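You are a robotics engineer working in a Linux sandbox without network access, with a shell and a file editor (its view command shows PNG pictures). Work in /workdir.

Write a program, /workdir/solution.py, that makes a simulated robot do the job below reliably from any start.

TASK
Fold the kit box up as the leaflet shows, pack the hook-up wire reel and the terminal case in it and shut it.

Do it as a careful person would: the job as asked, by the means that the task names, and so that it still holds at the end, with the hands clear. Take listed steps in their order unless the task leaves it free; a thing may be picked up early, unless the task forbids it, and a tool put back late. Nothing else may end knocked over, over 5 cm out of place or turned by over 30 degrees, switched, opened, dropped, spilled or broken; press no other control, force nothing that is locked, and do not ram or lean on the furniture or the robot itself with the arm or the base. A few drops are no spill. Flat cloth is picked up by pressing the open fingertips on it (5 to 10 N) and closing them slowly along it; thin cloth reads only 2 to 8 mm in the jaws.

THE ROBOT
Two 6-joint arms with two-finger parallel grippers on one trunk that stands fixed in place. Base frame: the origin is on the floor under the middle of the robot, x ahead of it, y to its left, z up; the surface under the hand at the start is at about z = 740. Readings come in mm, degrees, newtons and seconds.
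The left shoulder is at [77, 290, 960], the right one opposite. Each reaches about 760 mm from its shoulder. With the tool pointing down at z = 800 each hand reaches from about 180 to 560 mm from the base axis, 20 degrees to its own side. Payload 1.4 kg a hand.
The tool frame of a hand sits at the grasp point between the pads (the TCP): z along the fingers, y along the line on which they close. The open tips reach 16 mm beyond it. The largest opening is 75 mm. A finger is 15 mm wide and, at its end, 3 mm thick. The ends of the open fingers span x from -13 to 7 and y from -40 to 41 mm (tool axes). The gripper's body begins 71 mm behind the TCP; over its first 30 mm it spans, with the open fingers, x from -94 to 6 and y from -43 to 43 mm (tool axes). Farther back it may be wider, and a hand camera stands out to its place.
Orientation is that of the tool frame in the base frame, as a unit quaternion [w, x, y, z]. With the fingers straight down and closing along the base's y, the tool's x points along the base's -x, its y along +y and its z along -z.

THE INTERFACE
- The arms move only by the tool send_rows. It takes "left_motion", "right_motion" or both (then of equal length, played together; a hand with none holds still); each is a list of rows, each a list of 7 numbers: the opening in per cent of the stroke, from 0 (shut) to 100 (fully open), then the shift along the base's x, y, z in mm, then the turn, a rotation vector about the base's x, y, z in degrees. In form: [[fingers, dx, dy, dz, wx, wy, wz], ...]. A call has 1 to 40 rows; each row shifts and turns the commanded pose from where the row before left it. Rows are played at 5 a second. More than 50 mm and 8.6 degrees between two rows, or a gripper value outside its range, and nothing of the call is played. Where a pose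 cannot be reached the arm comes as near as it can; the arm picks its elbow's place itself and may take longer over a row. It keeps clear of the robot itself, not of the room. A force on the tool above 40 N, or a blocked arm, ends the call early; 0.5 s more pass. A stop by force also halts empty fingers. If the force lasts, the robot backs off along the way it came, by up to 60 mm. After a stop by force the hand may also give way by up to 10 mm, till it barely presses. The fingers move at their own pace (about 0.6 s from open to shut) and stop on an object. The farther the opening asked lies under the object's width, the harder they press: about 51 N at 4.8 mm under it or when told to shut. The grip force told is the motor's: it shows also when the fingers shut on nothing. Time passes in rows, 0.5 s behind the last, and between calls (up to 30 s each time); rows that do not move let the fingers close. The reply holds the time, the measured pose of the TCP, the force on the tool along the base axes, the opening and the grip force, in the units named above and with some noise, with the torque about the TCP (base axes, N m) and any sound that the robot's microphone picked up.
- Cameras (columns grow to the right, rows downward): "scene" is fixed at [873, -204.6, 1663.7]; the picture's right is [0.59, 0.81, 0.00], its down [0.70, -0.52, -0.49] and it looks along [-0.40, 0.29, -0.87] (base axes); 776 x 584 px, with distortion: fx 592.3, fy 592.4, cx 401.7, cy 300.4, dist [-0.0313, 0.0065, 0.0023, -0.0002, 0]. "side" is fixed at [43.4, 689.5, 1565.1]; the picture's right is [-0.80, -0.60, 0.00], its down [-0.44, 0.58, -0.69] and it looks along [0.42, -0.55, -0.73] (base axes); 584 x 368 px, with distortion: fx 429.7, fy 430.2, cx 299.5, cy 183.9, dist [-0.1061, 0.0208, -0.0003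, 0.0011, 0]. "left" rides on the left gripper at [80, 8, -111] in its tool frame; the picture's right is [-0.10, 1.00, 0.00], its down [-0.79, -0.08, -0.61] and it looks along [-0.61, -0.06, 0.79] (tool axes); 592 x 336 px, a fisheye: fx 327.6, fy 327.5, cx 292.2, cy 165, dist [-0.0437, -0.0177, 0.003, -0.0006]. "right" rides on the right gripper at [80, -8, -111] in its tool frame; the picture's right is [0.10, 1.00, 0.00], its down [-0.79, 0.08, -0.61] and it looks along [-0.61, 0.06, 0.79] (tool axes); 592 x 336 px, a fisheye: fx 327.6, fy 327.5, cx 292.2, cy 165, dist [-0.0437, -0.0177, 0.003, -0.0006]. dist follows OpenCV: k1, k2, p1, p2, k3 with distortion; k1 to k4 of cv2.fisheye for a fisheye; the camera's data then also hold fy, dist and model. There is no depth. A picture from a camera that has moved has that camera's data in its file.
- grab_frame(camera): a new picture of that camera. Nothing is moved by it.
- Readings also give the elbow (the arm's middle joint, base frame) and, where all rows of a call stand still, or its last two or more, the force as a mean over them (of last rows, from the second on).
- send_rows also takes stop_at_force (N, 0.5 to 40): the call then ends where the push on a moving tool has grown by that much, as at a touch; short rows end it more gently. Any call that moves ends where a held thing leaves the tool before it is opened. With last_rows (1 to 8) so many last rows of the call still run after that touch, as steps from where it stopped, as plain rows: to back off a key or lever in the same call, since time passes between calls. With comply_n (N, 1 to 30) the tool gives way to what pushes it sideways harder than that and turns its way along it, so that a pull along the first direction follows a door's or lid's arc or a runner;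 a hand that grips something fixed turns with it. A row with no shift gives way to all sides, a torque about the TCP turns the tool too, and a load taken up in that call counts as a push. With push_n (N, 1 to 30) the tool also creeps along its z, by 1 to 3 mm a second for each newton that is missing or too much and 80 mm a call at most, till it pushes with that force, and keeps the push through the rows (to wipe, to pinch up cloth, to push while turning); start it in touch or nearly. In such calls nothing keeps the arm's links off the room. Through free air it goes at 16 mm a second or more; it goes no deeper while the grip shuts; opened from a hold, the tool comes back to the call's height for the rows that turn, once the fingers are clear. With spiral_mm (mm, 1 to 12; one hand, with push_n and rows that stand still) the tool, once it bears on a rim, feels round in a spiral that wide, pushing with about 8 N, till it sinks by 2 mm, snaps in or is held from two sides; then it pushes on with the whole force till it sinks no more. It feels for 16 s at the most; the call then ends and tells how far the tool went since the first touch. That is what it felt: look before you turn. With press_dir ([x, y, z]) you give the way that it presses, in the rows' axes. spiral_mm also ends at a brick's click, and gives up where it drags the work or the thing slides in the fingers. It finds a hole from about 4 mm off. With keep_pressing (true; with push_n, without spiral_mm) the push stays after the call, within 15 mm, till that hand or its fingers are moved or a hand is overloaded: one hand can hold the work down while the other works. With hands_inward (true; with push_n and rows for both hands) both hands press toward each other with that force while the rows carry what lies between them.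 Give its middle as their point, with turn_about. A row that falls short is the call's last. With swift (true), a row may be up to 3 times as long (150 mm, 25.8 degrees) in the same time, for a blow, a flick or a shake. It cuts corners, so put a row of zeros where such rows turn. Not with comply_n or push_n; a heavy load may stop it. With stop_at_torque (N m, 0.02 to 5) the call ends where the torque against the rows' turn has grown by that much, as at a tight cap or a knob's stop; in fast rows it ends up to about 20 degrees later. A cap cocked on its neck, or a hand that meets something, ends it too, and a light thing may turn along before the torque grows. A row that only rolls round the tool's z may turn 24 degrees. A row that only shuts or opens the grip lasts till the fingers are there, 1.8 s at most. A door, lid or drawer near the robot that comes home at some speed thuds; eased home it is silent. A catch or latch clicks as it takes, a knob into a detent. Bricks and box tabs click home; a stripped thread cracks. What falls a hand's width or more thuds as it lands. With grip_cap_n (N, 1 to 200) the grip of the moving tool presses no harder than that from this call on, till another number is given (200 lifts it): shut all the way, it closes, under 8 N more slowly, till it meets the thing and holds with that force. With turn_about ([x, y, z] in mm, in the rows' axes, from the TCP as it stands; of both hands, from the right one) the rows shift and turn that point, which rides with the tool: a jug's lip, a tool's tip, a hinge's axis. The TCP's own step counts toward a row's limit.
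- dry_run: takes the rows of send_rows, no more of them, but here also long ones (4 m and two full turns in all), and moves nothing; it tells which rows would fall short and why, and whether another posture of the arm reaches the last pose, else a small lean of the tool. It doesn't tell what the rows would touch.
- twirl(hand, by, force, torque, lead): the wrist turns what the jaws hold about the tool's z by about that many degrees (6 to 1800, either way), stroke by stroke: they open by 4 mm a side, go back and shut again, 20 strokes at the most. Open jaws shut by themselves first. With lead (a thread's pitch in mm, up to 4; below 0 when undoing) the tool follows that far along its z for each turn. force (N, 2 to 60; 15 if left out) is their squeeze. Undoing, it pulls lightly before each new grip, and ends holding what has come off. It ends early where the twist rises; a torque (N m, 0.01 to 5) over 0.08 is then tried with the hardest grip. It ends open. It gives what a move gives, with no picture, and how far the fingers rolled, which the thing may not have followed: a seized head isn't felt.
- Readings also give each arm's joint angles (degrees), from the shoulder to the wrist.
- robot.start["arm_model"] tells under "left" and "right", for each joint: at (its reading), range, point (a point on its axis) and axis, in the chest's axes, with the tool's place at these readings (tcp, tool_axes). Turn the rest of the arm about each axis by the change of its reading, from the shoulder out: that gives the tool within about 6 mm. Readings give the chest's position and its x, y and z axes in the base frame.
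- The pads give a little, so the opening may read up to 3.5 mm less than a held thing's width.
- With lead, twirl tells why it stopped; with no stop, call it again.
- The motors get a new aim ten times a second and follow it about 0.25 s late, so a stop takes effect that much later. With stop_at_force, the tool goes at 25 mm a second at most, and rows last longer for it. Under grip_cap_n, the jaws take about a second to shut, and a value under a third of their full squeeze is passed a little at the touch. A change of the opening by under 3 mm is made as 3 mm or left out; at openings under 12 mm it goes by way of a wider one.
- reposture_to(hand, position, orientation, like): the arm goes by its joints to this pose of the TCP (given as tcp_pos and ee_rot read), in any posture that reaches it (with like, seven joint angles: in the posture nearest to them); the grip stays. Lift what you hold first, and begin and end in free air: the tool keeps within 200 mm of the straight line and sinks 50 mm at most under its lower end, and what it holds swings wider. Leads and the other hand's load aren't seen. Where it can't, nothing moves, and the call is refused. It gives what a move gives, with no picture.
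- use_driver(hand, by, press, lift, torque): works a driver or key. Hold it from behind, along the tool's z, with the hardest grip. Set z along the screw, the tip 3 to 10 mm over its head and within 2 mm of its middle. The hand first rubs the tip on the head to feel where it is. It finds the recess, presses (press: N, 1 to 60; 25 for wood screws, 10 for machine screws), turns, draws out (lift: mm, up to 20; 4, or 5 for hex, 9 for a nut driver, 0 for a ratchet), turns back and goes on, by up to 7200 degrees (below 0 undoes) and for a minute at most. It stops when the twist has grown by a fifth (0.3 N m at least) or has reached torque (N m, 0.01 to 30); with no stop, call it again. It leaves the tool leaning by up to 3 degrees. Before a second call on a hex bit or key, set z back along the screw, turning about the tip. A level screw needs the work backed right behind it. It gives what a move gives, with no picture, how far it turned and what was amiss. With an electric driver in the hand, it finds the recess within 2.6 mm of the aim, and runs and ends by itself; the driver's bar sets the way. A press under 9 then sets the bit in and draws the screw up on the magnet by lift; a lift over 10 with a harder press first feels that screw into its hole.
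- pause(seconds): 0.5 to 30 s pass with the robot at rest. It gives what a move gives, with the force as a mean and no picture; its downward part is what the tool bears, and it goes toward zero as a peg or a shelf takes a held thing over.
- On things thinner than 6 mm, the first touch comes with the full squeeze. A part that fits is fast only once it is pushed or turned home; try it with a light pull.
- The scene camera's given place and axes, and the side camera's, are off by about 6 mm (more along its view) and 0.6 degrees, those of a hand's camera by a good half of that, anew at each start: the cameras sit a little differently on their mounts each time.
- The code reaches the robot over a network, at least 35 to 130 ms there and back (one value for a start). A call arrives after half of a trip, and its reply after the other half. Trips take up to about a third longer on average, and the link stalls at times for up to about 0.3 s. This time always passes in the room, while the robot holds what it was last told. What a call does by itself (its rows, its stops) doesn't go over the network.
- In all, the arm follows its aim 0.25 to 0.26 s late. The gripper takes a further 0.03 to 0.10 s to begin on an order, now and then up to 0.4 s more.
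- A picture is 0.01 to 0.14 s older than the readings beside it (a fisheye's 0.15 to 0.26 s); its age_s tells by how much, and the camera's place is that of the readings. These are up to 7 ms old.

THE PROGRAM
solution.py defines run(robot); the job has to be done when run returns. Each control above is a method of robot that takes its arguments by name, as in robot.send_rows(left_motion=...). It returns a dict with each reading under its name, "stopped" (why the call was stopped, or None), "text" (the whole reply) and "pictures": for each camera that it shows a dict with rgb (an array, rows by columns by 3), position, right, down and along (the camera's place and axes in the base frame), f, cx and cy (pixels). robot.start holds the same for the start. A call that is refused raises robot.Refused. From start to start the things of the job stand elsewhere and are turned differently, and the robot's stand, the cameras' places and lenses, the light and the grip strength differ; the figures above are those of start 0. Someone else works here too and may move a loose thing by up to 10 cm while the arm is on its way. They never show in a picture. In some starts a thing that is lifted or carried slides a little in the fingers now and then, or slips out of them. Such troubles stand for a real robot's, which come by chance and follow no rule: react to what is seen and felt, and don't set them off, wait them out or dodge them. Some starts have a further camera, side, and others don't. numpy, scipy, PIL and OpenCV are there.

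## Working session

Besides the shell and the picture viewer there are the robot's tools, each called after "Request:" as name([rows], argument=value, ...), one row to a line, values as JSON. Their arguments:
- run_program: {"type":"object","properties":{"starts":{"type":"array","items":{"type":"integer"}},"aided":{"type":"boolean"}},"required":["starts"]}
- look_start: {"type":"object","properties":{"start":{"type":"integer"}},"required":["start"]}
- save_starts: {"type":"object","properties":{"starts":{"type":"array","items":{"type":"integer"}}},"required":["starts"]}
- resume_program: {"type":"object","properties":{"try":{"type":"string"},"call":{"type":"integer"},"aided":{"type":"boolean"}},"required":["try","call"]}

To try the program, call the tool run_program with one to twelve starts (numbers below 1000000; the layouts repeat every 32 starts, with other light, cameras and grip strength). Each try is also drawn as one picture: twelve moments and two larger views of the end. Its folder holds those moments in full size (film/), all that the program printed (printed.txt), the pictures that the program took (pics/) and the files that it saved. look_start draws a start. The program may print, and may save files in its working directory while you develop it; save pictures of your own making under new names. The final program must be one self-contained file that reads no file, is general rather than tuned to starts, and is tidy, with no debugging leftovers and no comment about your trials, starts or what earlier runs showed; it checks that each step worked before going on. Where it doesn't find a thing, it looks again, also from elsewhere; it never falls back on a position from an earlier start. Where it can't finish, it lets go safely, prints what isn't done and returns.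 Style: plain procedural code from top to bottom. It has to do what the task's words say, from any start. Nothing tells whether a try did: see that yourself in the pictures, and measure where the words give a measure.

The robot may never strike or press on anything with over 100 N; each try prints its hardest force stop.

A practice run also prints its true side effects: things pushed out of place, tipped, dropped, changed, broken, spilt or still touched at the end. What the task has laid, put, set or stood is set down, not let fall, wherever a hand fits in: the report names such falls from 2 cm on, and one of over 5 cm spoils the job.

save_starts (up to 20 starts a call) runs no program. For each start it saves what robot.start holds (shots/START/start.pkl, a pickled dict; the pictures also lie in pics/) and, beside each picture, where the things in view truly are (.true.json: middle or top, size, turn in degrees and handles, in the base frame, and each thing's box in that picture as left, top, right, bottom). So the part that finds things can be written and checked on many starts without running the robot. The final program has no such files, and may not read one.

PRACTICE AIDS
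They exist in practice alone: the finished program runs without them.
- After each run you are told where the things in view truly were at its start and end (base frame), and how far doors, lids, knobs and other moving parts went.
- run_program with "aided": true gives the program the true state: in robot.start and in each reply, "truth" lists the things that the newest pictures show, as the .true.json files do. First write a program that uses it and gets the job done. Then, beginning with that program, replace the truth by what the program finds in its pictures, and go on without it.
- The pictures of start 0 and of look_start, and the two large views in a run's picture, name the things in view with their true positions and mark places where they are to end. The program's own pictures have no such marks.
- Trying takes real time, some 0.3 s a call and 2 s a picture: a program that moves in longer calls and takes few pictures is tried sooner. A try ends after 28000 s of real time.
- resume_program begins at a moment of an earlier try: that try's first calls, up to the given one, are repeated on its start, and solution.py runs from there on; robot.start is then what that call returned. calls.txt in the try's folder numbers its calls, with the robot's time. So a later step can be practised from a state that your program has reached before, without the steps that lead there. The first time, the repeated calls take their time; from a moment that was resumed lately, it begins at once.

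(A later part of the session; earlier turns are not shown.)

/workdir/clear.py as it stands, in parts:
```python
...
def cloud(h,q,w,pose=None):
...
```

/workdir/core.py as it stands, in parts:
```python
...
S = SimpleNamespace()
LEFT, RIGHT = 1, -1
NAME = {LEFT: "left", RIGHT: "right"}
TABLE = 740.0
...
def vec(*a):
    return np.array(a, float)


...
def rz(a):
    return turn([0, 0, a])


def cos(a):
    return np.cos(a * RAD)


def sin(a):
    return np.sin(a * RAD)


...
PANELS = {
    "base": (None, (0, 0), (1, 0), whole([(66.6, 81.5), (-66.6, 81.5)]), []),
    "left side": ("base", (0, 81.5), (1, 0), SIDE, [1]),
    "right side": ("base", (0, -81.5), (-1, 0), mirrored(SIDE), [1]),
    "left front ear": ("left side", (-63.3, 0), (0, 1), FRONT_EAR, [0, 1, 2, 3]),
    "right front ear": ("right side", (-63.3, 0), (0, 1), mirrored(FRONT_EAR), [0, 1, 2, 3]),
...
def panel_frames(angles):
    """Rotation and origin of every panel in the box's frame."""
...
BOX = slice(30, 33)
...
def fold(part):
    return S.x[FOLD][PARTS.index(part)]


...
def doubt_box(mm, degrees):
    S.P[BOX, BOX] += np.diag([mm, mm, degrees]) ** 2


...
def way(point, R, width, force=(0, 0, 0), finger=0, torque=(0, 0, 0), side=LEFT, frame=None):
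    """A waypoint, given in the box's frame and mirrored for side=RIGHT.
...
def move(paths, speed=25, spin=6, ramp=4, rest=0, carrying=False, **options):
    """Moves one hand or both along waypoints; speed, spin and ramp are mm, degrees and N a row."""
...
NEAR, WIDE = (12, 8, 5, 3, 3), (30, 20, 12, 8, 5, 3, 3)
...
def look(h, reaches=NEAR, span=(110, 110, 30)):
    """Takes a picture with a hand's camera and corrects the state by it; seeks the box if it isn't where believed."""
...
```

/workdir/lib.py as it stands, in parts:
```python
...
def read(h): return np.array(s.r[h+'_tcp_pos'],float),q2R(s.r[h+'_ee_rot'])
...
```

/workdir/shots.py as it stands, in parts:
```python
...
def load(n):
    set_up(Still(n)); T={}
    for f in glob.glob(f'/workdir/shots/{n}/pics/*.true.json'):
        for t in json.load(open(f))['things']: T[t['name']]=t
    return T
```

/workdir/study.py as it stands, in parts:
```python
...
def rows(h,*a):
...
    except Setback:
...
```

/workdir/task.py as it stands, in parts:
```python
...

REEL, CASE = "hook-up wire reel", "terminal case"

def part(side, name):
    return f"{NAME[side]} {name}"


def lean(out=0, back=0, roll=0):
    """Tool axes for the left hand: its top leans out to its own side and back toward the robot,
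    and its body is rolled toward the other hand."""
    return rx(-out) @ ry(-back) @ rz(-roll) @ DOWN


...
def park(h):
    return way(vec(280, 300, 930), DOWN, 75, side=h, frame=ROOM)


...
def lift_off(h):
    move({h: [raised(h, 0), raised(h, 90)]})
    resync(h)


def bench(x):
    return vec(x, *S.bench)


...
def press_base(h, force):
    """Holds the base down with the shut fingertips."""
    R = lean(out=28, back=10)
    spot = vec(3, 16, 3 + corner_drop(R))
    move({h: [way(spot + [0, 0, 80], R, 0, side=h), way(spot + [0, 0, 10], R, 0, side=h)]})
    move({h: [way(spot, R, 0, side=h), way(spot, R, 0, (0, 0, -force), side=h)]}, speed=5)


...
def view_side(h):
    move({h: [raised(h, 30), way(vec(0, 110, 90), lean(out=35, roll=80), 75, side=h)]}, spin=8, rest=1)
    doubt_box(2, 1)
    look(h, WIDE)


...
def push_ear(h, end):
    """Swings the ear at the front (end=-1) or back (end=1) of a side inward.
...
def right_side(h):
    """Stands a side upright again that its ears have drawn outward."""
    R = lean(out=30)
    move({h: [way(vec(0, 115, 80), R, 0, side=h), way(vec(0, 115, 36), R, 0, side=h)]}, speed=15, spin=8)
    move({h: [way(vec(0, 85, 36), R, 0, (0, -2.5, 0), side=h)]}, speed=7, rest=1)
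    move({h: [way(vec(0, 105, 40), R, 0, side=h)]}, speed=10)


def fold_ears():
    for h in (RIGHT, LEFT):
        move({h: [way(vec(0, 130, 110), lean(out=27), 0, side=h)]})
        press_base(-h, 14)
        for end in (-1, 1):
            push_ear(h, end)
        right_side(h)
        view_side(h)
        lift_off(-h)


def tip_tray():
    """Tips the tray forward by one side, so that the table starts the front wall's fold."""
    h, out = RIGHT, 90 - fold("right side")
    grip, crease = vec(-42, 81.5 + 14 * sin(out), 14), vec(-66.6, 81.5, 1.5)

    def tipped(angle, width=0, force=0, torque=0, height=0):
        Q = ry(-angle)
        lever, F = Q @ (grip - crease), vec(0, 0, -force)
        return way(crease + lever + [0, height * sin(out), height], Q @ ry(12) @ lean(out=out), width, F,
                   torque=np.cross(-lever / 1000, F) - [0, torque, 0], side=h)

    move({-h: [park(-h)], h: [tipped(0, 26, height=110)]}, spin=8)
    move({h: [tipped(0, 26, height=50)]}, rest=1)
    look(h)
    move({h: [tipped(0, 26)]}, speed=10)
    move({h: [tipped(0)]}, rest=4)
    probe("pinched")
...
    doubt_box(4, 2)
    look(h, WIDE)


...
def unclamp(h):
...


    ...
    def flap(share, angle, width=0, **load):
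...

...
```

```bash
    move({h: [tipped(0, 0, 10)] + [tipped(a, 0, 10, 0.3) for a in (10, 18, 25, 38, 45)]}, spin=4, rest=1)
    probe("tipped")
    move({h: [tipped(a, 0, 3) for a in np.linspace(45, 0, 7)] + [tipped(0, height=3)]}, spin=5)
    S.x[BOX] = bench(452)
    move({h: [tipped(0, height=3), tipped(0)]}, speed=6, rest=1)
    move({h: [tipped(0, 26), tipped(0, 26), tipped(0, 26, height=10), way(vec(-50, 70, 120), lean(out=15, back=10), 75, side=h)]}, rest=1)
    expect("front wall", 20, 5)
    doubt_box(4, 2)
    look(h, WIDE)


ACROSS = lean(out=27, roll=90)


def on_inner(wall, top, inner, r):
    """A point on the inner wall's outer face, and the direction into that face."""
    slopes = np.cumsum([wall, top, inner])
    normal = vec(sin(slopes[2]), 0, cos(slopes[2]))
    return vec(-66.6 - cos(slopes) @ [48, 6.9, r], 22, 1.5 + sin(slopes) @ [48, 6.9, r]) - 1.5 * normal, normal


def roll_front():
    """Raises the front wall, rolls its top over the ears and squeezes the inner wall against it."""
    h, start = LEFT, fold("front wall")

    def tip(wall, top, inner, force, width=52, gap=0, height=0):
        slope = wall + top + inner
        tilt = np.interp(slope, [20, 60, 170, 240], [14, 22, 18, 3])
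        point, normal = on_inner(wall, top, inner, 30)
        if slope < 85:
            point = on_inner(wall, top, inner, 44.5)[0] + 14.5 * vec(sin(tilt - 17), 0, -cos(tilt - 17))
        radial = vec(-normal[2], 0, normal[0])
        point = point + [-np.interp(slope, [160, 200], [3, 0]) - gap, 0, height + 2 * (slope > 130)]
        return way(point, ry(-tilt) @ ACROSS, width, force * (normal - radial * np.interp(slope, [20, 65], [1.1, 0])), 1, side=h)

    def jaws(width, z=14, down=0):
        return way(vec(-68.5 + max(width, 11) / 2, 22, z), lean(out=20, roll=90), width, (0, 0, -down), side=h)

    move({h: [way(vec(-120, 60, 120), ACROSS, 14, side=h)]}, spin=8)
    press_base(-h, 19)
    move({h: [tip(start, 0, 0, 0, 14, gap=8, height=60), tip(start, 0, 0, 0, 14, gap=8)]}, speed=15)
    for stages in ([(start, 0, 0, 0, 14), (start + 10, 4, 4, 1.3, 14), (45, 8, 8, 2.3, 14), (60, 8, 8, 2.3, 14), (75, 8, 8, 2.4, 14), (88, 8, 8, 2.7, 26)],
                   [(90, 15, 10, 4.2, 38), (90, 35, 12, 4.2)], [(90, 55, 12, 4.2), (90, 75, 12, 4.2)],
                   [(90, 92, 14, 4.5)], [(90, 93, 30, 4.5, 48), (90, 93, 50, 4.5, 40)]):
        move({h: [tip(*stage) for stage in stages]}, speed=5, rest=1)
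        probe(str(stages[-1]))
    lift_off(-h)
    move({-h: [park(-h)]})
    move({h: [jaws(38, 24, 2), jaws(36, 14, 2)]}, speed=4, spin=4, rest=1)
    probe("deep")
    move({h: [jaws(24, down=2), jaws(16, down=2), jaws(0)]}, speed=2, rest=4)
    move({h: [jaws(0)]}, rest=4, grip_cap_n=18)
    probe("squeezed")
    move({h: [jaws(0, down=28)]}, rest=3)
    probe("down")
    move({h: [jaws(0, 10)]}, rest=2, grip_cap_n=200)
    move({h: [jaws(30, 10)]}, rest=2)
    move({h: [jaws(30, 110)]}, rest=1)
    resync(h)
    for name, angle in (("front wall", 90), ("wall top", 77), ("inner wall", 103), ("left side", 89), ("right side", 89),
                        ("left front ear", 90), ("right front ear", 90)):
        expect(name, angle, 3)
    doubt_box(6, 3)
    look(h, WIDE)


def click_front():
    """Presses the wall's top till the inner wall's tabs click into their slots."""
    h = LEFT

    def tip(z, down=0):
        return way(vec(-61, 0, z), lean(out=12, roll=90), 0, (0, 0, -down), side=h)

    move({h: [tip(110), tip(65)]}, spin=8)
    move({h: [tip(53), tip(52, 20)]}, speed=4, rest=3)
    probe("pressed")
    move({h: [tip(52), tip(110)]})
    for name in ("front wall", "wall top", "inner wall"):
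        expect(name, 90, 1)


# ---------------------------------------------------------------- the lid

WALL, LID = 50, 46


def on_lid(h, name, spot, R, wall, lid, tab, width, force=(0, 0, 0), bend=0, tilt=0, off=0, finger=0):
    """A waypoint that rides on the lid, a wing or the flap; spot is given on the flat blank's left half, R for the upright lid."""
    k, angles = PARTS.index(name), np.zeros(len(PARTS))
    angles[[k, PARTS.index("back wall"), PARTS.index("lid")]] = tab, wall, lid
    Rs, ts = panel_frames(angles)
    R = Rs[k] @ ry(90) @ R
    return way(ts[k] + Rs[k] @ spot - off * R[:, 2], R, width, force, finger, bend * Rs[k] @ CREASE_AXIS[k] - [0, tilt, 0], side=h)


def on_wing(h, wall, lid, wing, width, **load):
    return on_lid(h, "left lid wing", vec(198, 102, 0), lean(out=38, roll=90), wall, lid, wing, width, **load)


def clamp(h, wing, push=0, spare=0, off=0, width=None, lid=LID):
    """The near fingertip on a wing's outer face and the far finger behind the lid."""
    tip = vec(186.5, 77 + 29 * cos(wing) + 4 * sin(wing), 29 * sin(wing) - 1.5 * cos(wing))
    width = max(0, tip[2] + 1.5 + spare) if width is None else width
    return on_lid(h, "lid", tip, lean(out=68, roll=90), WALL, lid, 0, width, (0, -push, 0), off=off, finger=-1)


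def raise_back():
    """One hand lifts the tray by a side; the other reaches under the lid, swings it up and keeps hold of a wing."""
    h = RIGHT

    def holder(width, height=0, down=0):
        return way(vec(-28, 81.5, 24 + height), lean(back=20), width, (0, 0, -down), side=-h)

    def hook(wall, push, off=0, height=0):
        slope = wall + 3 * push
        R = rz(np.interp(slope, [0, 45, 90], [30, 20, 0])) @ lean(out=np.interp(slope, [0, 45, 90], [120, 85, 45]), roll=90)
        p, *rest = on_lid(h, "left lid wing", vec(200, 117, -1.5), R, wall, 3 * push, 2 * push, 45, push * vec(-sin(slope), 0, cos(slope)),
                          off=off - 18, finger=1)
        return (p + [0, 0, height], *rest)

    move({h: [park(h)], -h: [holder(26, 100)]}, spin=8)
    move({-h: [holder(26, 45)]}, rest=1)
    look(-h)
    move({-h: [holder(26)]}, speed=10)
    move({-h: [holder(0)]}, rest=4)
    lifted = holder(0, 15)
    S.x[BOX] = bench(410)
    move({-h: [lifted, holder(0, 48)]}, speed=10, rest=1)
    probe("lifted")
    move({h: [hook(0, 0, off=40, height=110), hook(0, 0, off=35, height=48)]}, spin=8)
    move({h: [hook(0, 0, height=36)]}, speed=10, rest=1)
    probe("under")
    move({h: [hook(5, 1.5, height=26), hook(14, 2.6)], -h: [holder(0, 26), holder(0)]}, speed=6)
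    move({-h: [holder(0, down=10)]}, rest=1)
    move({h: [hook(wall, 2) for wall in (31, 38, 45, 56, 63, 70, 76, 83, 90)]}, speed=12, rest=1)
    probe("up")
    move({h: [on_wing(h, 90, 2, 0, 10, finger=1, force=(-2, 0, 0)), on_wing(h, 90, 2, 0, 0, force=(-1, 0, -2))]}, rest=4)
    probe("pinched")
    move({-h: [holder(0), holder(26), holder(26), holder(26, 10), way(vec(-50, 130, 150), lean(out=15, back=15), 50, side=-h)]}, rest=1)
    expect("back wall", 88, 3)
    expect("lid", 2, 3)
    doubt_box(3, 2)
    look(-h, WIDE)


def fold_wing(h, holder):
    """Twists a wing over, then squeezes it flat on the lid so that it springs back to a right angle."""
    arc = np.linspace(0, 131, 10)[1:]
    move({h: [on_wing(h, WALL, LID, a, 0, force=(1, 0, -1.5), bend=0.16) for a in arc], -h: [holder((-1, 0, -1.5))] * len(arc)}, rest=1)
    probe("twisted")
    S.robot.pause(seconds=6)
    move({h: [on_wing(h, WALL, LID, a, 0) for a in (115, 96, 78)], -h: [holder((0, 0, -1.5))] * 3})
    move({h: [on_wing(h, WALL, LID, 78, 24, off=off) for off in (0, 0, 45)]}, speed=15)
    move({h: [clamp(h, 55, spare=10, off=40), clamp(h, 70, spare=7, off=10)]}, spin=8, rest=1)
    probe("regrip")
    stages = (78, 0.5, 7), (90, 2, 5), (110, 3.5, 3), (125, 2.5, 0), (140, 1.5, 0), (155, 0.5, 0)
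    for pair in zip(stages[::2], stages[1::2]):
        move({h: [clamp(h, *stage) for stage in pair], -h: [holder((0, -stage[1], -1.5)) for stage in pair]}, speed=5, rest=1)
    move({h: [clamp(h, 170, width=8), clamp(h, 176, width=0)], -h: [holder((0, 0, -1.5))] * 2}, rest=4)
    probe("squeezed")


def fold_wings():
    h = LEFT
    move({h: [way(vec(40, 190, 190), lean(out=38, roll=90), 50), on_wing(h, 88, 2, 0, 50, off=55)]}, spin=8)
    move({h: [on_wing(h, 88, 2, 0, 50)]}, speed=12)
    move({h: [on_wing(h, 88, 2, 0, 0)]}, rest=4)
    probe("both")
    move({h: [on_wing(h, wall, lid, 0, 0, force=(0.3, 0, -3.5), tilt=0.1) for wall, lid in ((80, 15), (70, 35), (64, 55), (58, 76))] for h in NAME},
         speed=10, spin=5, rest=1)
    probe("creased")
    S.robot.pause(seconds=6)
    move({h: [on_wing(h, WALL, lid, 0, 0) for lid in (60, LID)] for h in NAME}, speed=10, spin=5, rest=1)
    probe("rest")
    fold_wing(LEFT, lambda force: on_wing(RIGHT, WALL, LID, -6, 0, force=force))
    fold_wing(RIGHT, lambda force: clamp(LEFT, 176, -force[1], width=0))


def unclamp(h):
    move({h: [clamp(h, a, spare=3) for a in (160, 140, 120, 100)] + [clamp(h, 95, spare=14, off=off) for off in (10, 60)]}, speed=10, rest=1)


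def view_lid():
    move({h: [way(vec(-40, 130, 200), lean(out=10, back=25), 75, side=h)] for h in NAME}, spin=8, rest=1)
    doubt_box(5, 3)
    for h in NAME:
        resync(h)
        look(h, WIDE)


def fold_flap():
    h, shares = LEFT, np.linspace(0, 1, 8)[1:]

    def flap(share, angle, width=0, **load):
        return on_lid(h, "lid flap", vec(250, 32, 0), lean(out=46, roll=90), WALL, LID - 18 * share, angle, width, **load)

    def holder(share):
        return clamp(-h, 176, width=0, lid=LID - 18 * share)

    unclamp(h)
    move({h: [flap(0, 0, 50, off=90), flap(0, 0, 50, off=50)]}, spin=8)
    move({h: [flap(0, 0, 50)]}, speed=12)
    move({h: [flap(0, 0)]}, rest=4)
    probe("flap pinched")
    move({h: [flap(t, 110 * t, bend=0.22) for t in shares], -h: [holder(t) for t in shares]}, spin=5, rest=1)
    probe("twisted")
    S.robot.pause(seconds=6)
    move({h: [flap(0.5, 87), flap(0, 64)], -h: [holder(0.5), holder(0)]}, spin=5)
    move({h: [flap(0, 64, 30, off=off) for off in (0, 0, 0, 70)]}, speed=15, rest=1)
    unclamp(-h)
    for name, angle in (("back wall", 46), ("lid", 45), ("left lid wing", 103), ("right lid wing", 103), ("lid flap", 63)):
        expect(name, angle, 6)
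    view_lid()


def lid_point(wall, lid, flap, along, down=0):
    """A point on the outer face of the lid or, with down, of its flap; and the direction into that face."""
    slopes = np.cumsum([wall, lid, flap])
    slope = slopes[2] if down else slopes[1]
    normal = vec(-sin(slope), 0, cos(slope))
    return vec(66.6 + cos(slopes) @ [48, along, down], 0, 1.5 + sin(slopes) @ [48, along, down]) - 1.5 * normal, normal


def bracket(wall, lid, forward=0, down=0, along=46, gap=0, aside=0):
    """The open right hand with one finger behind the back wall and the other on the lid."""
    on_top, normal = lid_point(wall, lid, 0, along)
    rear, front = vec(72.1 + 42 * cos(wall), 20, 44 * sin(wall) - 2), on_top - 4.5 * normal + [0, 1, 0]
    y = unit(rear - front)
    z = unit([0, y[2], -y[1]])
    push, press = forward * vec(-1, -0.15, 0), down * normal
    return way((rear + front) / 2 + [gap, aside, 0], np.c_[np.cross(y, z), y, z], min(75, np.linalg.norm(rear - front)), push + press,
               torque=np.cross((rear - front) / 2000, push - press), side=RIGHT)


def lower_lid():
    """Stands the back wall up and lowers the lid half way, while the left hand keeps the box from sliding."""
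    wall, lid = fold("back wall"), fold("lid")

    def backstop(push=0, gap=0, height=0):
        return way(vec(-70.5 - gap, -10, 30 + height), ry(-43) @ lean(out=15, roll=90), 0, (push, 0, 0))

    move({LEFT: [backstop(gap=16, height=70), backstop(gap=12)],
          RIGHT: [way(vec(60, 170, 130), lean(out=50), 60, side=RIGHT), bracket(wall, lid, along=37, gap=20, aside=110)]}, spin=8)
    move({LEFT: [backstop()], RIGHT: [bracket(wall, lid, along=37, gap=14)]}, speed=15, rest=1)
    for stages in ([(wall, lid, 0, 0, 37), (58, lid, 1.3, 0, 37), (72, lid, 2, 0, 40)], [(82, lid, 2.6, 0, 44), (88, lid + 2, 3, 0, 46)],
                   [(87, 56, 2, 0.9, 54)], [(85, 66, 0.5, 1.2, 56)]):
        move({RIGHT: [bracket(*stage) for stage in stages], LEFT: [backstop(stage[2] + 0.4 * stage[3]) for stage in stages]}, speed=6, rest=1)
        probe(str(stages[-1]))
    move({LEFT: [backstop(), backstop(gap=8)], RIGHT: [bracket(85, 66, 0, 1.2, 56)] * 2}, speed=4, rest=1)
    move({LEFT: [backstop(gap=18, height=25), way(vec(-105, 4, 75), ry(-15) @ lean(out=40, roll=90), 0)]}, spin=8, rest=1)
    expect("back wall", 87, 3)
    expect("lid", 66, 6)
    expect("lid flap", fold("lid flap"), 2)
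    doubt_box(3, 3)
    look(LEFT, WIDE)
    look(RIGHT)


def tuck_flap():
    """Presses the flap in behind the front wall and the lid down on it."""
    wall, lid, flap = fold("back wall"), fold("lid"), fold("lid flap")
    R, high = ry(-35) @ lean(out=30, roll=90), 157 - wall

    def press(flap, lid, force=0, gap=0):
        point, normal = lid_point(wall, lid, flap, 123, 25)
        down = np.interp(flap, [65, 95], [25, 12])
        return way(point - (3.5 + gap) * normal + [0, 8, 0], R, 0, force * vec(cos(down), -0.15, -sin(down)))

    move({LEFT: [press(flap, lid, gap=25), press(flap, lid, gap=8)]}, speed=10, spin=8, rest=1)
    for stages in ([(flap, lid, 0), (flap + 10, lid, 2)], [(90, high, 3.8)], [(104, high, 5.3)], [(104, high + 7, 5.3)]):
        move({LEFT: [press(*stage) for stage in stages],
              RIGHT: [bracket(85, angle, 0.8 * force, 1.2 + 0.3 * max(0, angle - high)) for _, angle, force in stages]}, speed=4, rest=1)
        probe(str(stages[-1]))
    move({LEFT: [press(100, high + 7), press(100, high + 7, gap=25)], RIGHT: [bracket(87, 80, 0, 5)] * 2}, speed=6, rest=1)
    probe("off")
    move({RIGHT: [bracket(89, 88, 0, 6)]}, speed=3, spin=2, rest=2)
    probe("pressed")
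    S.robot.pause(seconds=6)
    move({RIGHT: [bracket(89, 90), bracket(89, 80, gap=10)]}, rest=2)
    lift_off(RIGHT)
    for name in ("back wall", "lid", "lid flap", "left lid wing", "right lid wing", "left back ear", "right back ear"):
        expect(name, 90, 4)
    view_lid()


def finish():
    move({h: [park(h)] for h in NAME}, spin=8)
    probe("end")


STEPS = [find_blank, survey, choose_bench, clear_items, centre_blank, fold_sides, fold_ears, tip_tray, roll_front, click_front,
         raise_back, fold_wings, fold_flap, pack_reel, pack_case, lower_lid, tuck_flap, finish]


def probe(tag):
    pass


def note(*a):
    pass
E
cat > study.py <<'E'
"""offline: nominal pipeline at a bench -> reach, gaps, hand clouds"""
import sys,pickle,traceback
import core,task,clear
from core import *
np.set_printoptions(precision=0,suppress=True,linewidth=200)
class Fake:
    start=pickle.load(open('/workdir/shots/0/start.pkl','rb'))
    def send_rows(s,**kw): return s.start
    pause=reposture_to=send_rows
rows0=core.rows_to; G=SimpleNamespace()
def rows(h,*a):
    try: r=rows0(h,*a)
    except Setback:
        G.bad.add((G.step,NAME[h][0])); return np.zeros(7)
    q,miss=inverse(h,*S.arm[h].sent,S.arm[h].q); G.cm[h]=q
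    if miss>2: G.bad.add((G.step,NAME[h][0],'cmd'))
    G.log.append((G.step,h,dict(G.cm),{k:(S.arm[k].q.copy(),S.arm[k].width) for k in NAME},S.x[30:].copy())); return r
core.rows_to=rows; core.read_joints=task.read_joints=lambda h: S.arm[h].q
task.look=task.picture=lambda *a,**k: None; task.find_fingertips=lambda c: True; task.check_held=lambda *a: None
task.seek_item=lambda name,*a: S.item[name]
def simulate(y,yaw,first='fold_sides',box=None,items=None,last=None):
    set_up(Fake()); S.bench=(y,yaw); S.x[BOX]=task.bench(428) if box is None else box
    S.item=items or {task.REEL:vec(300,y-260,0),task.CASE:vec(300,y+260,0)}
    G.bad=set(); G.log=[]; G.cm={h:S.arm[h].q for h in NAME}; G.step='park'
    move({h:[task.park(h)] for h in NAME}); G.log=[]
    names=[f.__name__ for f in task.STEPS]
    for f in task.STEPS[names.index(first):names.index(last)+1 if last else None]:
        G.step=f.__name__; f()
    return G
def report(G,every=6):
    out={}
    for step,h,cm,tr,x in G.log[::every]:
        C={k:clear.cloud(k,cm[k],tr[k][1]) for k in NAME}; c=C[h]
        d=np.hypot(np.maximum(c[:,0]-150,0),np.maximum(c[:,2]-850,0))-c[:,3]+20*(c[:,4]>=2)
        m=np.minimum(cm[h]-S.arm[h].range[:,0],S.arm[h].range[:,1]-cm[h])
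        P=joint_frames(h,cm[h])[2]; ext=np.linalg.norm(P[3]-P[1])
        new=[clear.gap(C[1],C[-1])[0],round(d.min()),(round(m.min()),NAME[h][0],int(m.argmin())+1),(-round(ext),NAME[h][0])]
        out[step]=[min(a,b) for a,b in zip(out.get(step,new),new)]
    return out
if __name__=='__main__':
    for y,yaw in eval(sys.argv[1]):
        G=simulate(y,yaw); print('BENCH',y,yaw,'bad',sorted(G.bad),len(G.log))
        if len(sys.argv)>2:
            for k,v in report(G).items(): print('  ',k,*v)
E
time python3 study.py "[(0,0),(-50,0),(-90,0),(-50,-15),(-90,-15)]" 1
```

```text
Traceback (most recent call last):
  File "/workdir/study.py", line 42, in <module>
    G=simulate(y,yaw); print('BENCH',y,yaw,'bad',sorted(G.bad),len(G.log))
  File "/workdir/study.py", line 22, in simulate
    set_up(Fake()); S.bench=(y,yaw); S.x[BOX]=task.bench(428) if box is None else box
    ~~~~~~^^^^^^^^
  File "/workdir/core.py", line 263, in set_up
    take_readings(h)
    ~~~~~~~~~~~~~^^^
  File "/workdir/core.py", line 246, in take_readings
    arm.q, arm.sent = read_joints(h), read_pose(h)
                      ~~~~~~~~~~~^^^
  File "/workdir/study.py", line 18, in <lambda>
    core.rows_to=rows; core.read_joints=task.read_joints=lambda h: S.arm[h].q
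                                                                   ^^^^^^^^^^
AttributeError: 'types.SimpleNamespace' object has no attribute 'q'

real	0m1.502s
user	0m0.915s
sys	0m0.155s
```

```bash
cd /workdir && sed -i 's/^core.rows_to=rows; core.read_joints=task.read_joints=lambda h: S.arm\[h\].q/rj0=core.read_joints; core.rows_to=rows; core.read_joints=lambda h: S.arm[h].q if hasattr(S.arm[h],"q") else rj0(h)/' study.py && time python3 study.py "[(0,0),(-50,0),(-90,0),(-50,-15),(-90,-15)]" 1
```

```text
BENCH 0 0 bad [('fold_flap', 'l')] 1726
   fold_sides 54 153 (23, 'l', 4) (-431, 'l')
   fold_ears 64 55 (17, 'l', 4) (-511, 'l')
   tip_tray 122 67 (15, 'r', 4) (-468, 'r')
   roll_front 31 57 (27, 'r', 4) (-417, 'r')
   click_front 189 172 (41, 'l', 4) (-431, 'l')
   raise_back 107 96 (20, 'r', 4) (-435, 'r')
   fold_wings 53 154 (22, 'l', 5) (-438, 'l')
   fold_flap 80 134 (11, 'l', 4) (-453, 'r')
   pack_reel 222 97 (33, 'r', 3) (-427, 'r')
   pack_case 213 96 (23, 'l', 4) (-441, 'l')
   lower_lid 75 67 (21, 'r', 5) (-495, 'r')
   tuck_flap 20 98 (31, 'r', 5) (-425, 'r')
   finish 196 151 (22, 'l', 4) (-336, 'l')
BENCH -50 0 bad [('fold_ears', 'l'), ('fold_flap', 'l')] 1727
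   fold_sides 48 153 (22, 'l', 4) (-451, 'l')
   fold_ears 63 55 (12, 'l', 3) (-516, 'l')
   tip_tray 161 68 (14, 'r', 4) (-450, 'r')
   roll_front 26 53 (22, 'r', 4) (-424, 'l')
   click_front 135 173 (28, 'l', 4) (-474, 'l')
   raise_back 96 90 (20, 'r', 4) (-449, 'r')
   fold_wings 48 166 (14, 'r', 6) (-443, 'l')
   fold_flap 81 128 (4, 'l', 4) (-456, 'r')
   pack_reel 273 96 (26, 'r', 6) (-395, 'r')
   pack_case 174 95 (24, 'l', 4) (-458, 'l')
   lower_lid 77 53 (21, 'r', 5) (-459, 'r')
   tuck_flap 21 76 (41, 'r', 5) (-431, 'r')
   finish 242 163 (24, 'r', 4) (-335, 'r')
BENCH -90 0 bad [('fold_ears', 'l'), ('lower_lid', 'r')] 1725
   fold_sides 40 153 (22, 'l', 4) (-473, 'l')
   fold_ears 63 55 (24, 'r', 3) (-503, 'l')
   tip_tray 141 75 (20, 'l', 4) (-439, 'r')
   roll_front 31 60 (25, 'r', 4) (-471, 'l')
   click_front 96 168 (24, 'l', 4) (-497, 'l')
   raise_back 93 97 (19, 'r', 5) (-493, 'l')
   fold_wings 44 163 (16, 'r', 6) (-492, 'l')
   fold_flap 86 133 (-3, 'l', 4) (-465, 'l')
   pack_reel 309 96 (17, 'r', 6) (-379, 'r')
   pack_case 136 95 (26, 'l', 4) (-480, 'l')
   lower_lid 78 56 (-3, 'r', 4) (-515, 'r')
   tuck_flap 19 76 (39, 'r', 5) (-428, 'r')
   finish 234 154 (22, 'r', 4) (-335, 'r')
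BENCH -50 -15 bad [('click_front', 'l'), ('fold_ears', 'l'), ('fold_flap', 'l'), ('fold_wings', 'l'), ('pack_case', 'l'), ('pack_reel', 'l'), ('raise_back', 'l'), ('roll_front', 'l'), ('tip_tray', 'l')] 2005
   fold_sides 53 134 (22, 'l', 4) (-486, 'l')
   fold_ears 69 20 (-1, 'l', 3) (-513, 'l')
   tip_tray 100 40 (29, 'r', 4) (-415, 'r')
   roll_front 71 178 (-3, 'l', 3) (-512, 'l')
   raise_back 141 145 (20, 'r', 4) (-362, 'r')
   fold_wings 47 141 (20, 'r', 3) (-414, 'r')
   fold_flap 110 142 (23, 'r', 5) (-375, 'r')
   pack_reel 40 96 (26, 'r', 6) (-407, 'r')
   pack_case 178 159 (18, 'l', 3) (-516, 'l')
   lower_lid 71 38 (28, 'r', 5) (-443, 'l')
   tuck_flap 22 80 (37, 'l', 3) (-375, 'r')
   finish 207 147 (20, 'r', 4) (-335, 'r')
BENCH -90 -15 bad [('fold_ears', 'l'), ('fold_flap', 'l'), ('fold_wings', 'l')] 1706
   fold_sides 49 135 (12, 'l', 4) (-508, 'l')
   fold_ears 70 24 (17, 'l', 4) (-511, 'l')
   tip_tray 152 38 (26, 'l', 4) (-408, 'r')
   roll_front 30 56 (20, 'r', 4) (-459, 'l')
   click_front 111 166 (16, 'l', 4) (-499, 'l')
   raise_back 113 125 (22, 'r', 5) (-483, 'l')
   fold_wings 60 141 (2, 'l', 4) (-511, 'l')
   fold_flap 80 137 (6, 'l', 4) (-513, 'l')
   pack_reel 222 95 (17, 'r', 6) (-379, 'l')
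   pack_case 138 96 (21, 'l', 4) (-494, 'l')
   lower_lid 76 55 (22, 'r', 5) (-421, 'r')
   tuck_flap 23 103 (32, 'r', 5) (-401, 'l')
   finish 247 145 (20, 'l', 4) (-376, 'l')
real	0m47.566s
user	0m47.353s
sys	0m0.087s
```

```bash
cd /workdir && python3 - <<'E'
s=open('task.py').read()
a=s.index('def fold_ears():'); b=s.index('def tip_tray')
s=s[:a]+'''def fold_ears(end):
    for h in (RIGHT, LEFT):
        move({h: [way(vec(0, 130, 110), lean(out=27), 0, side=h)]})
        press_base(-h, 14)
        push_ear(h, end)
        right_side(h)
        view_side(h)
        lift_off(-h)


def back_ears():
    fold_ears(1)


def front_ears():
    fold_ears(-1)


def shift_tray(h, to):
    """Takes the tray by one side and sets it down elsewhere."""
    out = 90 - fold(part(h, "side"))

    def jaws(width, height=0):
        return way(vec(0, 81.5 + (20 + height) * sin(out), 20 + height), lean(out=out, back=10), width, side=h)

    move({-h: [park(-h)], h: [jaws(26, 100)]}, spin=8)
    move({h: [jaws(26, 50)]}, rest=1)
    look(h)
    move({h: [jaws(26)]}, speed=10)
    move({h: [jaws(0)]}, rest=4)
    lifted = jaws(0, 3)
    S.x[BOX] = to
    move({h: [lifted, jaws(0, 3), jaws(0)]}, speed=8, rest=1)
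    move({h: [jaws(26), jaws(26), jaws(26, 10), jaws(26, 100)]}, rest=1)
    doubt_box(3, 2)
    look(h, WIDE)


def shift_out():
    shift_tray(RIGHT, bench(X[1]))


'''+s[b:]
s=s.replace("bench(428)","bench(X[0])").replace("bench(452)","bench(X[2])").replace("bench(410)","bench(X[3])").replace("fold_sides, fold_ears,","fold_sides, back_ears, shift_out, front_ears,")
s=s.replace('REEL, CASE = "hook','X = [385, 440, 452, 410]\nREEL, CASE = "hook')
open('task.py','w').write(s)
s=open('study.py').read()
s=s.replace("G.bad.add((G.step,NAME[h][0])); return","G.bad.add((G.step,NAME[h][0],where())); return").replace("'cmd'))","'cmd',where()))").replace("task.bench(428)","task.bench(task.X[0])")
s=s.replace("def rows(h,*a):","def where(): return [f.lineno for f in traceback.extract_stack() if f.filename.endswith('task.py')][-1]\ndef rows(h,*a):")
s=s[:s.index("if __name__")]+'''STANDS=pickle.load(open('stands.pkl','rb')); STANDS.update({5:vec(650,265,3),14:vec(755,190,16),24:vec(615,230,16),27:vec(650,150,8),28:vec(500,170,10)})
def stand_gap(P,st):
    L=(P[:,:3]-[*st[:2],TABLE])@rz(st[2]); d,s,z=L.T
    face=-d*cos(30.7)+z*sin(30.7); back=(d-175)*0.995+z*0.1
    return np.hypot(np.maximum(-s,0),np.hypot(np.maximum(np.maximum(face,back),0),np.maximum(z-252,0)))+np.minimum(0,np.maximum(np.maximum(face,back),np.maximum(-s,z-252)))-P[:,3]
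def clouds(G,every=5,hand=LEFT):
    out={}
    for step,h,cm,tr,x in G.log[::every]:
        c=clear.cloud(hand,*tr[hand])[::3,:4]; Rs,ts=panel_frames(x[3:])
        B=np.vstack([np.c_[p[3],np.zeros(len(p[3]))]@Rs[k].T+ts[k] for k,p in enumerate(PANELS.values())])@rz(x[2]).T+[*x[:2],TABLE]
        out.setdefault(step,[]).append(np.r_[c,np.c_[B,np.zeros(len(B))]])
    return {k:np.vstack(v) for k,v in out.items()}
if __name__=='__main__':
    for y,yaw,*X in eval(sys.argv[1]):
        task.X=X or task.X
        G=simulate(y,yaw); print('BENCH',y,yaw,X,'bad',sorted(G.bad),len(G.log)); C=clouds(G)
        R=report(G,9) if len(sys.argv)>2 else {}
        for k,P in C.items():
            g=sorted((round(stand_gap(P,st).min()),n) for n,st in STANDS.items())
            print('  ',k,*R.get(k,[]),'|',' '.join(f'{n}:{d}' for d,n in g[:9] if d<25))
'''
open('study.py','w').write(s)
E
time python3 study.py "[(0,0),(-45,0),(-80,0)]" 1
```

```text
BENCH 0 0 [] bad [('fold_flap', 'l', 594)] 1893
   fold_sides 70 103 (23, 'l', 4) (-393, 'l') | 18:-37 31:-25 1:-20 19:-5 21:1 6:10
   back_ears 65 95 (33, 'l', 4) (-472, 'l') | 18:-37 31:-25 1:-20 2:-11 19:-9 21:1 28:1 6:10
   shift_out 145 126 (46, 'r', 4) (-408, 'r') | 31:-43 18:-38 6:-32 1:-20 21:-14 19:-5 8:12 15:15 7:24
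   front_ears 73 68 (36, 'l', 4) (-426, 'l') | 31:-43 18:-38 6:-32 1:-19 21:-14 2:1 19:1 8:12 15:15
   tip_tray 168 96 (21, 'r', 4) (-468, 'r') | 31:-48 18:-38 6:-33 21:-24 1:-19 19:1 8:2 15:12 7:16
   roll_front 40 67 (36, 'l', 4) (-407, 'r') | 31:-48 6:-33 18:-27 21:-24 1:-15 8:2 19:2 15:12 7:16
   click_front 187 165 (36, 'l', 4) (-438, 'l') | 31:-48 6:-33 18:-27 21:-24 1:-15 8:2 19:2 15:12 7:16
   raise_back 120 103 (20, 'r', 4) (-434, 'r') | 31:-48 6:-33 18:-32 21:-24 1:-15 19:-3 8:2 15:12 7:16
   fold_wings 63 176 (21, 'r', 5) (-445, 'l') | 2:-4 18:2 19:9 28:10
   fold_flap 86 144 (18, 'l', 4) (-456, 'r') | 2:0 18:7 19:9 28:9
   pack_reel 226 96 (33, 'r', 3) (-422, 'r') | 18:17
   pack_case 219 96 (22, 'r', 4) (-429, 'l') | 18:17
   lower_lid 73 53 (22, 'r', 5) (-485, 'r') | 18:17
   tuck_flap 20 112 (31, 'r', 5) (-417, 'r') | 18:23
   finish 280 151 (22, 'r', 4) (-334, 'l') | 18:23
BENCH -45 0 [] bad [('fold_flap', 'l', 594)] 1904
   fold_sides 57 93 (23, 'l', 4) (-413, 'l') | 18:7 31:18 1:20 6:21
   back_ears 64 105 (32, 'l', 4) (-486, 'l') | 18:-28 19:-5 2:17 31:18 1:20 6:21
   shift_out 138 130 (39, 'l', 4) (-408, 'r') | 21:-7 31:-1 18:6 6:12 1:20 8:23
   front_ears 73 69 (30, 'l', 4) (-428, 'l') | 21:-7 18:-1 31:-1 6:12 19:21 8:23 1:24
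   tip_tray 124 95 (21, 'r', 4) (-452, 'r') | 21:-8 31:-5 18:4 6:11 8:20 1:24
   roll_front 40 64 (36, 'l', 4) (-421, 'l') | 21:-8 31:-5 18:4 6:11 8:20
   click_front 143 173 (35, 'l', 4) (-462, 'l') | 21:-8 31:-5 18:4 6:11 8:20
   raise_back 103 90 (20, 'r', 4) (-468, 'l') | 21:-8 31:-5 18:2 6:11 1:15 8:20
   fold_wings 49 172 (20, 'r', 5) (-442, 'l') | 18:-6 2:1 19:12 28:17
   fold_flap 86 128 (3, 'l', 4) (-446, 'l') | 2:2 18:6 19:17 28:18
   pack_reel 204 96 (28, 'r', 6) (-397, 'r') | 
   pack_case 176 96 (22, 'r', 4) (-456, 'l') | 
   lower_lid 78 52 (21, 'r', 4) (-493, 'r') | 
   tuck_flap 20 105 (29, 'r', 5) (-414, 'r') | 
   finish 296 163 (24, 'r', 4) (-341, 'l') | 
BENCH -80 0 [] bad [('fold_flap', 'l', 594), ('lower_lid', 'r', 631)] 1914
   fold_sides 47 93 (22, 'l', 4) (-431, 'l') | 
   back_ears 64 106 (27, 'l', 4) (-502, 'l') | 18:-19 19:7
   shift_out 141 136 (42, 'l', 4) (-386, 'r') | 21:24
   front_ears 66 67 (25, 'l', 4) (-434, 'l') | 18:-1 21:24
   tip_tray 178 69 (15, 'r', 4) (-447, 'r') | 21:24
   roll_front 25 56 (31, 'r', 4) (-454, 'l') | 
   click_front 111 190 (31, 'l', 4) (-485, 'l') | 
   raise_back 94 103 (20, 'r', 4) (-459, 'l') | 
   fold_wings 56 153 (18, 'r', 5) (-481, 'l') | 18:-12 2:3 19:16 28:21
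   fold_flap 81 159 (4, 'r', 6) (-465, 'r') | 18:-1 2:3 19:19 28:22
   pack_reel 297 97 (19, 'r', 6) (-376, 'r') | 
   pack_case 135 95 (21, 'l', 4) (-489, 'l') | 
   lower_lid 82 49 (11, 'r', 4) (-479, 'r') | 
   tuck_flap 20 80 (29, 'r', 5) (-416, 'r') | 
   finish 298 159 (24, 'l', 4) (-333, 'l') | 
real	0m25.234s
user	0m24.036s
sys	0m0.098s
```

```bash
cd /workdir && python3 - <<'E'
s=open('task.py').read()
s=s.replace("X = [385, 440, 452, 410]","X = [345, 425, 440, 365]")
s=s.replace("def shift_out():","def shift_last():\n    shift_tray(RIGHT, vec(410, -20, 0))\n\n\ndef shift_out():").replace("fold_flap, pack_reel","fold_flap, shift_last, pack_reel")
s=s.replace('''    unclamp(-h)
    for name''','''    move({h: [flap(0, 20, 30, off=110)]}, spin=8)
    unclamp(-h)
    for name''')
open('task.py','w').write(s)
E
time python3 study.py "[(20,0),(-30,0),(-70,0)]" 1
```

```text
BENCH 20 0 [] bad [('fold_flap', 'l', 598), ('fold_flap', 'l', 601)] 1936
   fold_sides 69 64 (23, 'l', 4) (-364, 'r') | 18:-48 19:-24 1:-8 31:0 6:6 21:20
   back_ears 67 56 (42, 'l', 4) (-433, 'r') | 18:-48 19:-24 1:-8 31:0 6:6 2:7 21:20
   shift_out 139 87 (45, 'r', 4) (-415, 'r') | 31:-57 18:-54 1:-31 19:-24 6:-18 21:-16 15:1 7:4 8:5
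   front_ears 73 54 (29, 'l', 4) (-403, 'r') | 31:-57 18:-54 1:-31 19:-21 6:-18 21:-16 15:1 7:4 8:5
   tip_tray 134 56 (11, 'r', 4) (-469, 'r') | 31:-62 18:-54 1:-37 6:-31 21:-29 19:-21 8:-6 15:-4 7:4
   roll_front 47 51 (26, 'l', 4) (-400, 'r') | 31:-62 18:-42 1:-37 6:-31 21:-29 19:-19 8:-6 15:-4 7:4
   click_front 206 177 (46, 'l', 4) (-407, 'l') | 31:-62 18:-42 1:-37 6:-31 21:-29 19:-19 8:-6 15:-4 7:4
   raise_back 101 40 (20, 'r', 4) (-407, 'l') | 31:-62 18:-52 1:-37 6:-31 21:-29 19:-26 8:-6 15:-4 7:4
   fold_wings 52 134 (21, 'l', 5) (-399, 'r') | 
   fold_flap 82 130 (20, 'l', 5) (-393, 'l') | 18:18
   shift_last 208 111 (37, 'l', 4) (-397, 'r') | 18:18
   pack_reel 237 98 (35, 'r', 3) (-418, 'r') | 
   pack_case 207 101 (28, 'l', 4) (-434, 'l') | 
   lower_lid 81 47 (22, 'r', 4) (-481, 'r') | 
   tuck_flap 23 95 (31, 'r', 5) (-428, 'r') | 
   finish 343 141 (20, 'r', 4) (-335, 'l') | 
BENCH -30 0 [] bad [('fold_flap', 'l', 598)] 1940
   fold_sides 67 63 (23, 'l', 4) (-378, 'l') | 18:0 1:7 31:17 19:20
   back_ears 65 58 (40, 'l', 4) (-448, 'l') | 18:0 1:7 31:17 19:20
   shift_out 153 87 (48, 'r', 4) (-394, 'r') | 31:-10 18:-5 6:-1 21:3 1:5 19:20 8:24
   front_ears 75 54 (28, 'l', 4) (-408, 'l') | 31:-10 18:-5 6:-1 21:3 1:5 2:22 8:24
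   tip_tray 124 74 (20, 'r', 4) (-442, 'r') | 31:-15 21:-9 18:-8 6:-3 1:5 8:11
   roll_front 30 45 (33, 'r', 4) (-409, 'l') | 31:-15 21:-9 18:-8 6:-3 1:10 8:11
   click_front 155 172 (40, 'l', 4) (-441, 'l') | 31:-15 21:-9 18:-8 6:-3 1:10 8:11
   raise_back 104 47 (20, 'r', 4) (-444, 'l') | 31:-15 21:-9 18:-8 6:-3 1:2 8:11 19:22
   fold_wings 55 133 (20, 'r', 5) (-399, 'l') | 
   fold_flap 86 99 (1, 'l', 4) (-404, 'l') | 
   shift_last 195 107 (42, 'l', 4) (-383, 'r') | 
   pack_reel 241 96 (31, 'r', 6) (-416, 'r') | 
   pack_case 200 96 (24, 'r', 4) (-441, 'l') | 
   lower_lid 74 53 (22, 'r', 5) (-490, 'r') | 
   tuck_flap 20 112 (29, 'r', 5) (-412, 'r') | 
   finish 271 161 (24, 'r', 4) (-338, 'l') | 
BENCH -70 0 [] bad [('fold_flap', 'l', 598)] 1949
   fold_sides 53 55 (23, 'l', 4) (-390, 'l') | 
   back_ears 64 64 (41, 'l', 4) (-457, 'l') | 18:1
   shift_out 161 87 (36, 'l', 4) (-375, 'r') | 21:15
   front_ears 70 52 (25, 'l', 4) (-418, 'l') | 18:4 21:15
   tip_tray 198 63 (19, 'r', 4) (-432, 'r') | 21:14 31:22
   roll_front 36 51 (20, 'r', 4) (-423, 'l') | 21:14 31:22
   click_front 110 162 (23, 'l', 4) (-486, 'l') | 21:14 31:22
   raise_back 114 65 (19, 'r', 5) (-437, 'l') | 21:14 31:22
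   fold_wings 52 116 (16, 'r', 3) (-425, 'l') | 
   fold_flap 86 97 (-1, 'l', 4) (-423, 'l') | 
   shift_last 237 121 (24, 'l', 4) (-383, 'r') | 
   pack_reel 232 96 (21, 'r', 6) (-429, 'r') | 
   pack_case 200 96 (26, 'r', 4) (-441, 'l') | 
   lower_lid 74 53 (22, 'r', 5) (-490, 'r') | 
   tuck_flap 20 112 (29, 'r', 5) (-412, 'r') | 
   finish 271 161 (24, 'r', 4) (-338, 'l') | 
real	0m27.095s
user	0m26.711s
sys	0m0.103s
```

```bash
cd /workdir && sed -n 596,602p task.py && sed -i 's/G.log.append((G.step,h/G.log.append((G.step+(f":{where()}" if G.lines else ""),h/; s/^rows0=core.rows_to; G=SimpleNamespace()/rows0=core.rows_to; G=SimpleNamespace(lines=False)/' study.py && python3 - <<'E'
from study import *
G.lines=True
G=simulate(-70,0); print(S.arm[LEFT].range.T)
for k,P in clouds(G,2).items():
    d=stand_gap(P,STANDS[18])
    if d.min()<20: print(k,d.min().round(),P[d.argmin()])
for i,(step,h,cm,tr,x) in enumerate([l for l in G.log if l[0].startswith('fold_flap') and l[1]==LEFT][::4]): print(step,cm[LEFT],end=' ')
E
```

```text
    move({h: [flap(0, 0)]}, rest=4)
    probe("flap pinched")
    move({h: [flap(t, 110 * t, bend=0.22) for t in shares], -h: [holder(t) for t in shares]}, spin=5, rest=1)
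    probe("twisted")
    S.robot.pause(seconds=6)
    move({h: [flap(0.5, 87), flap(0, 64)], -h: [holder(0.5), holder(0)]}, spin=5)
    move({h: [flap(0, 64, 30, off=off) for off in (0, 0, 0, 70)]}, speed=15, rest=1)Traceback (most recent call last):
  File "<stdin>", line 3, in <module>
  File "/workdir/study.py", line 26, in simulate
    move({h:[task.park(h)] for h in NAME}); G.log=[]
    ~~~~^^^^^^^^^^^^^^^^^^^^^^^^^^^^^^^^^^
  File "/workdir/core.py", line 326, in move
    rows, legs_of = plan_rows(paths, speed, spin, ramp)
                    ~~~~~~~~~^^^^^^^^^^^^^^^^^^^^^^^^^^
  File "/workdir/core.py", line 313, in plan_rows
    step = {h: rows_to(h, a[0] + (b[0] - a[0]) * t, turn(turn_of(b[1] @ a[1].T) * t) @ a[1],
               ~~~~~~~^^^^^^^^^^^^^^^^^^^^^^^^^^^^^^^^^^^^^^^^^^^^^^^^^^^^^^^^^^^^^^^^^^^^^^
                       a[2] + (b[2] - a[2]) * t, a[3] + (b[3] - a[3]) * t) for h, (a, b) in legs.items()}
                       ^^^^^^^^^^^^^^^^^^^^^^^^^^^^^^^^^^^^^^^^^^^^^^^^^^^
  File "/workdir/study.py", line 18, in rows
    G.log.append((G.step+(f":{where()}" if G.lines else ""),h,dict(G.cm),{k:(S.arm[k].q.copy(),S.arm[k].width) for k in NAME},S.x[30:].copy())); return r
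                              ~~~~~^^
  File "/workdir/study.py", line 11, in where
    def where(): return [f.lineno for f in traceback.extract_stack() if f.filename.endswith('task.py')][-1]
                        ~~~~~~~~~~~~~~~~~~~~~~~~~~~~~~~~~~~~~~~~~~~~~~~~~~~~~~~~~~~~~~~~~~~~~~~~~~~~~~~^^^^
IndexError: list index out of range
```

```bash
cd /workdir && sed -i 's/^def where(): return \[f.lineno/def where(): return ([0]+[f.lineno/; s/endswith(.task.py.)\]\[-1\]/endswith("task.py")])[-1]/' study.py && python3 - <<'E'
from study import *
G.lines=True
G=simulate(-70,0); print(S.arm[LEFT].range.T)
for k,P in clouds(G,2).items():
    d=stand_gap(P,STANDS[18])
    if d.min()<20: print(k,d.min().round(),P[d.argmin()])
for i,(step,h,cm,tr,x) in enumerate([l for l in G.log if l[0].startswith('fold_flap') and l[1]==LEFT][::4]): print(step[10:],cm[LEFT],end=' ')
E
grep -n "" task.py | sed -n '268,272p;312,330p'
```

```text
[[-148.  -88.    2.  -88.    2. -118.]
 [ 173.  118.  175.   88.  178.  118.]]
back_ears:315 8.0 [514. 116. 834.   0.]
back_ears:316 1.0 [519. 103. 831.   0.]
front_ears:326 16.0 [519. 132. 853.   0.]
front_ears:327 4.0 [518.  98. 839.   0.]
front_ears:328 7.0 [519. 114. 841.   0.]
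front_ears:273 17.0 [520. 122. 858.   0.]
573 [ 23.  34. 111. -13.  33. -44.] 573 [ 20.  32. 115. -11.  31. -48.] 573 [ 17.  30. 114.  -3.  28. -54.] 573 [ 12.  27. 113.   7.  26. -61.] 594 [ 23.  20.  92.  38.  47. -58.] 595 [ 30.  27.  86.  37.  54. -52.] 595 [ 33.  32.  85.  30.  56. -49.] 598 [ 35.  23. 100.  13.  64. -54.] 598 [ 39.  18. 116. -10.  73. -60.] 598 [ 42.  21. 128. -35.  81. -68.] 598 [ 43.  31. 135. -63.  86. -79.] 598 [ 43.  46. 133. -89.  87. -91.] 601 [ 46.  29. 139. -68.  89. -79.] 602 [ 46.  25. 139. -61.  88. -75.] 602 [ 45.  14. 152. -63.  88. -76.] 603 [ 37.  -5. 138. -16.  75. -65.] 577 [ 31.  -2. 116.  18.  66. -51.] 577 [ 38.  -4. 118.  20.  83. -19.] 577 [ 42.  -1. 115.  30.  95.  12.] 577 [ 43.   3. 110.  43. 100.  43.] 268:    move({h: [pad(a, 180 / (48 - depth) * (a - back) / (goal - back)) for a in np.linspace(goal, back, 5)[1:]] + [pad(back - 8, 0, gap=12)]}, speed=12)
269:    expect(part(h, "side"), back, 5)
270:
271:
272:def view_side(h):
312:        point = vec(63.3 * end, 82, z + height) + 45 * radial - (1.5 + bulge(R, normal, 45 - z) + gap) * normal
313:        return way(point, R, 0, force * (normal + radial * np.interp(angle, [90, 120], [0, 0.6])), side=h)
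314:
315:    move({h: [tip(start, 0, 15, 60), tip(start, 0, 15, 10), tip(start, 0, 10)]}, speed=15, spin=8)
316:    move({h: [tip(a, 2 if a < 30 else 1.2) for a in (10, 25, 40, 50, 65, 75, 90, 100, 110, 120, 130, 140) if a > start]}, speed=7, rest=1)
317:    S.robot.pause(seconds=6)
318:    probe("held")
319:    move({h: [tip(a, 0) for a in (120, 98, 83)] + [tip(83, 0, 6, 50)]}, speed=12)
320:    expect(name, 84, 6)
321:
322:
323:def right_side(h):
324:    """Stands a side upright again that its ears have drawn outward."""
325:    R = lean(out=30)
326:    move({h: [way(vec(0, 115, 80), R, 0, side=h), way(vec(0, 115, 36), R, 0, side=h)]}, speed=15, spin=8)
327:    move({h: [way(vec(0, 85, 36), R, 0, (0, -2.5, 0), side=h)]}, speed=7, rest=1)
328:    move({h: [way(vec(0, 105, 40), R, 0, side=h)]}, speed=10)
329:
330:
```

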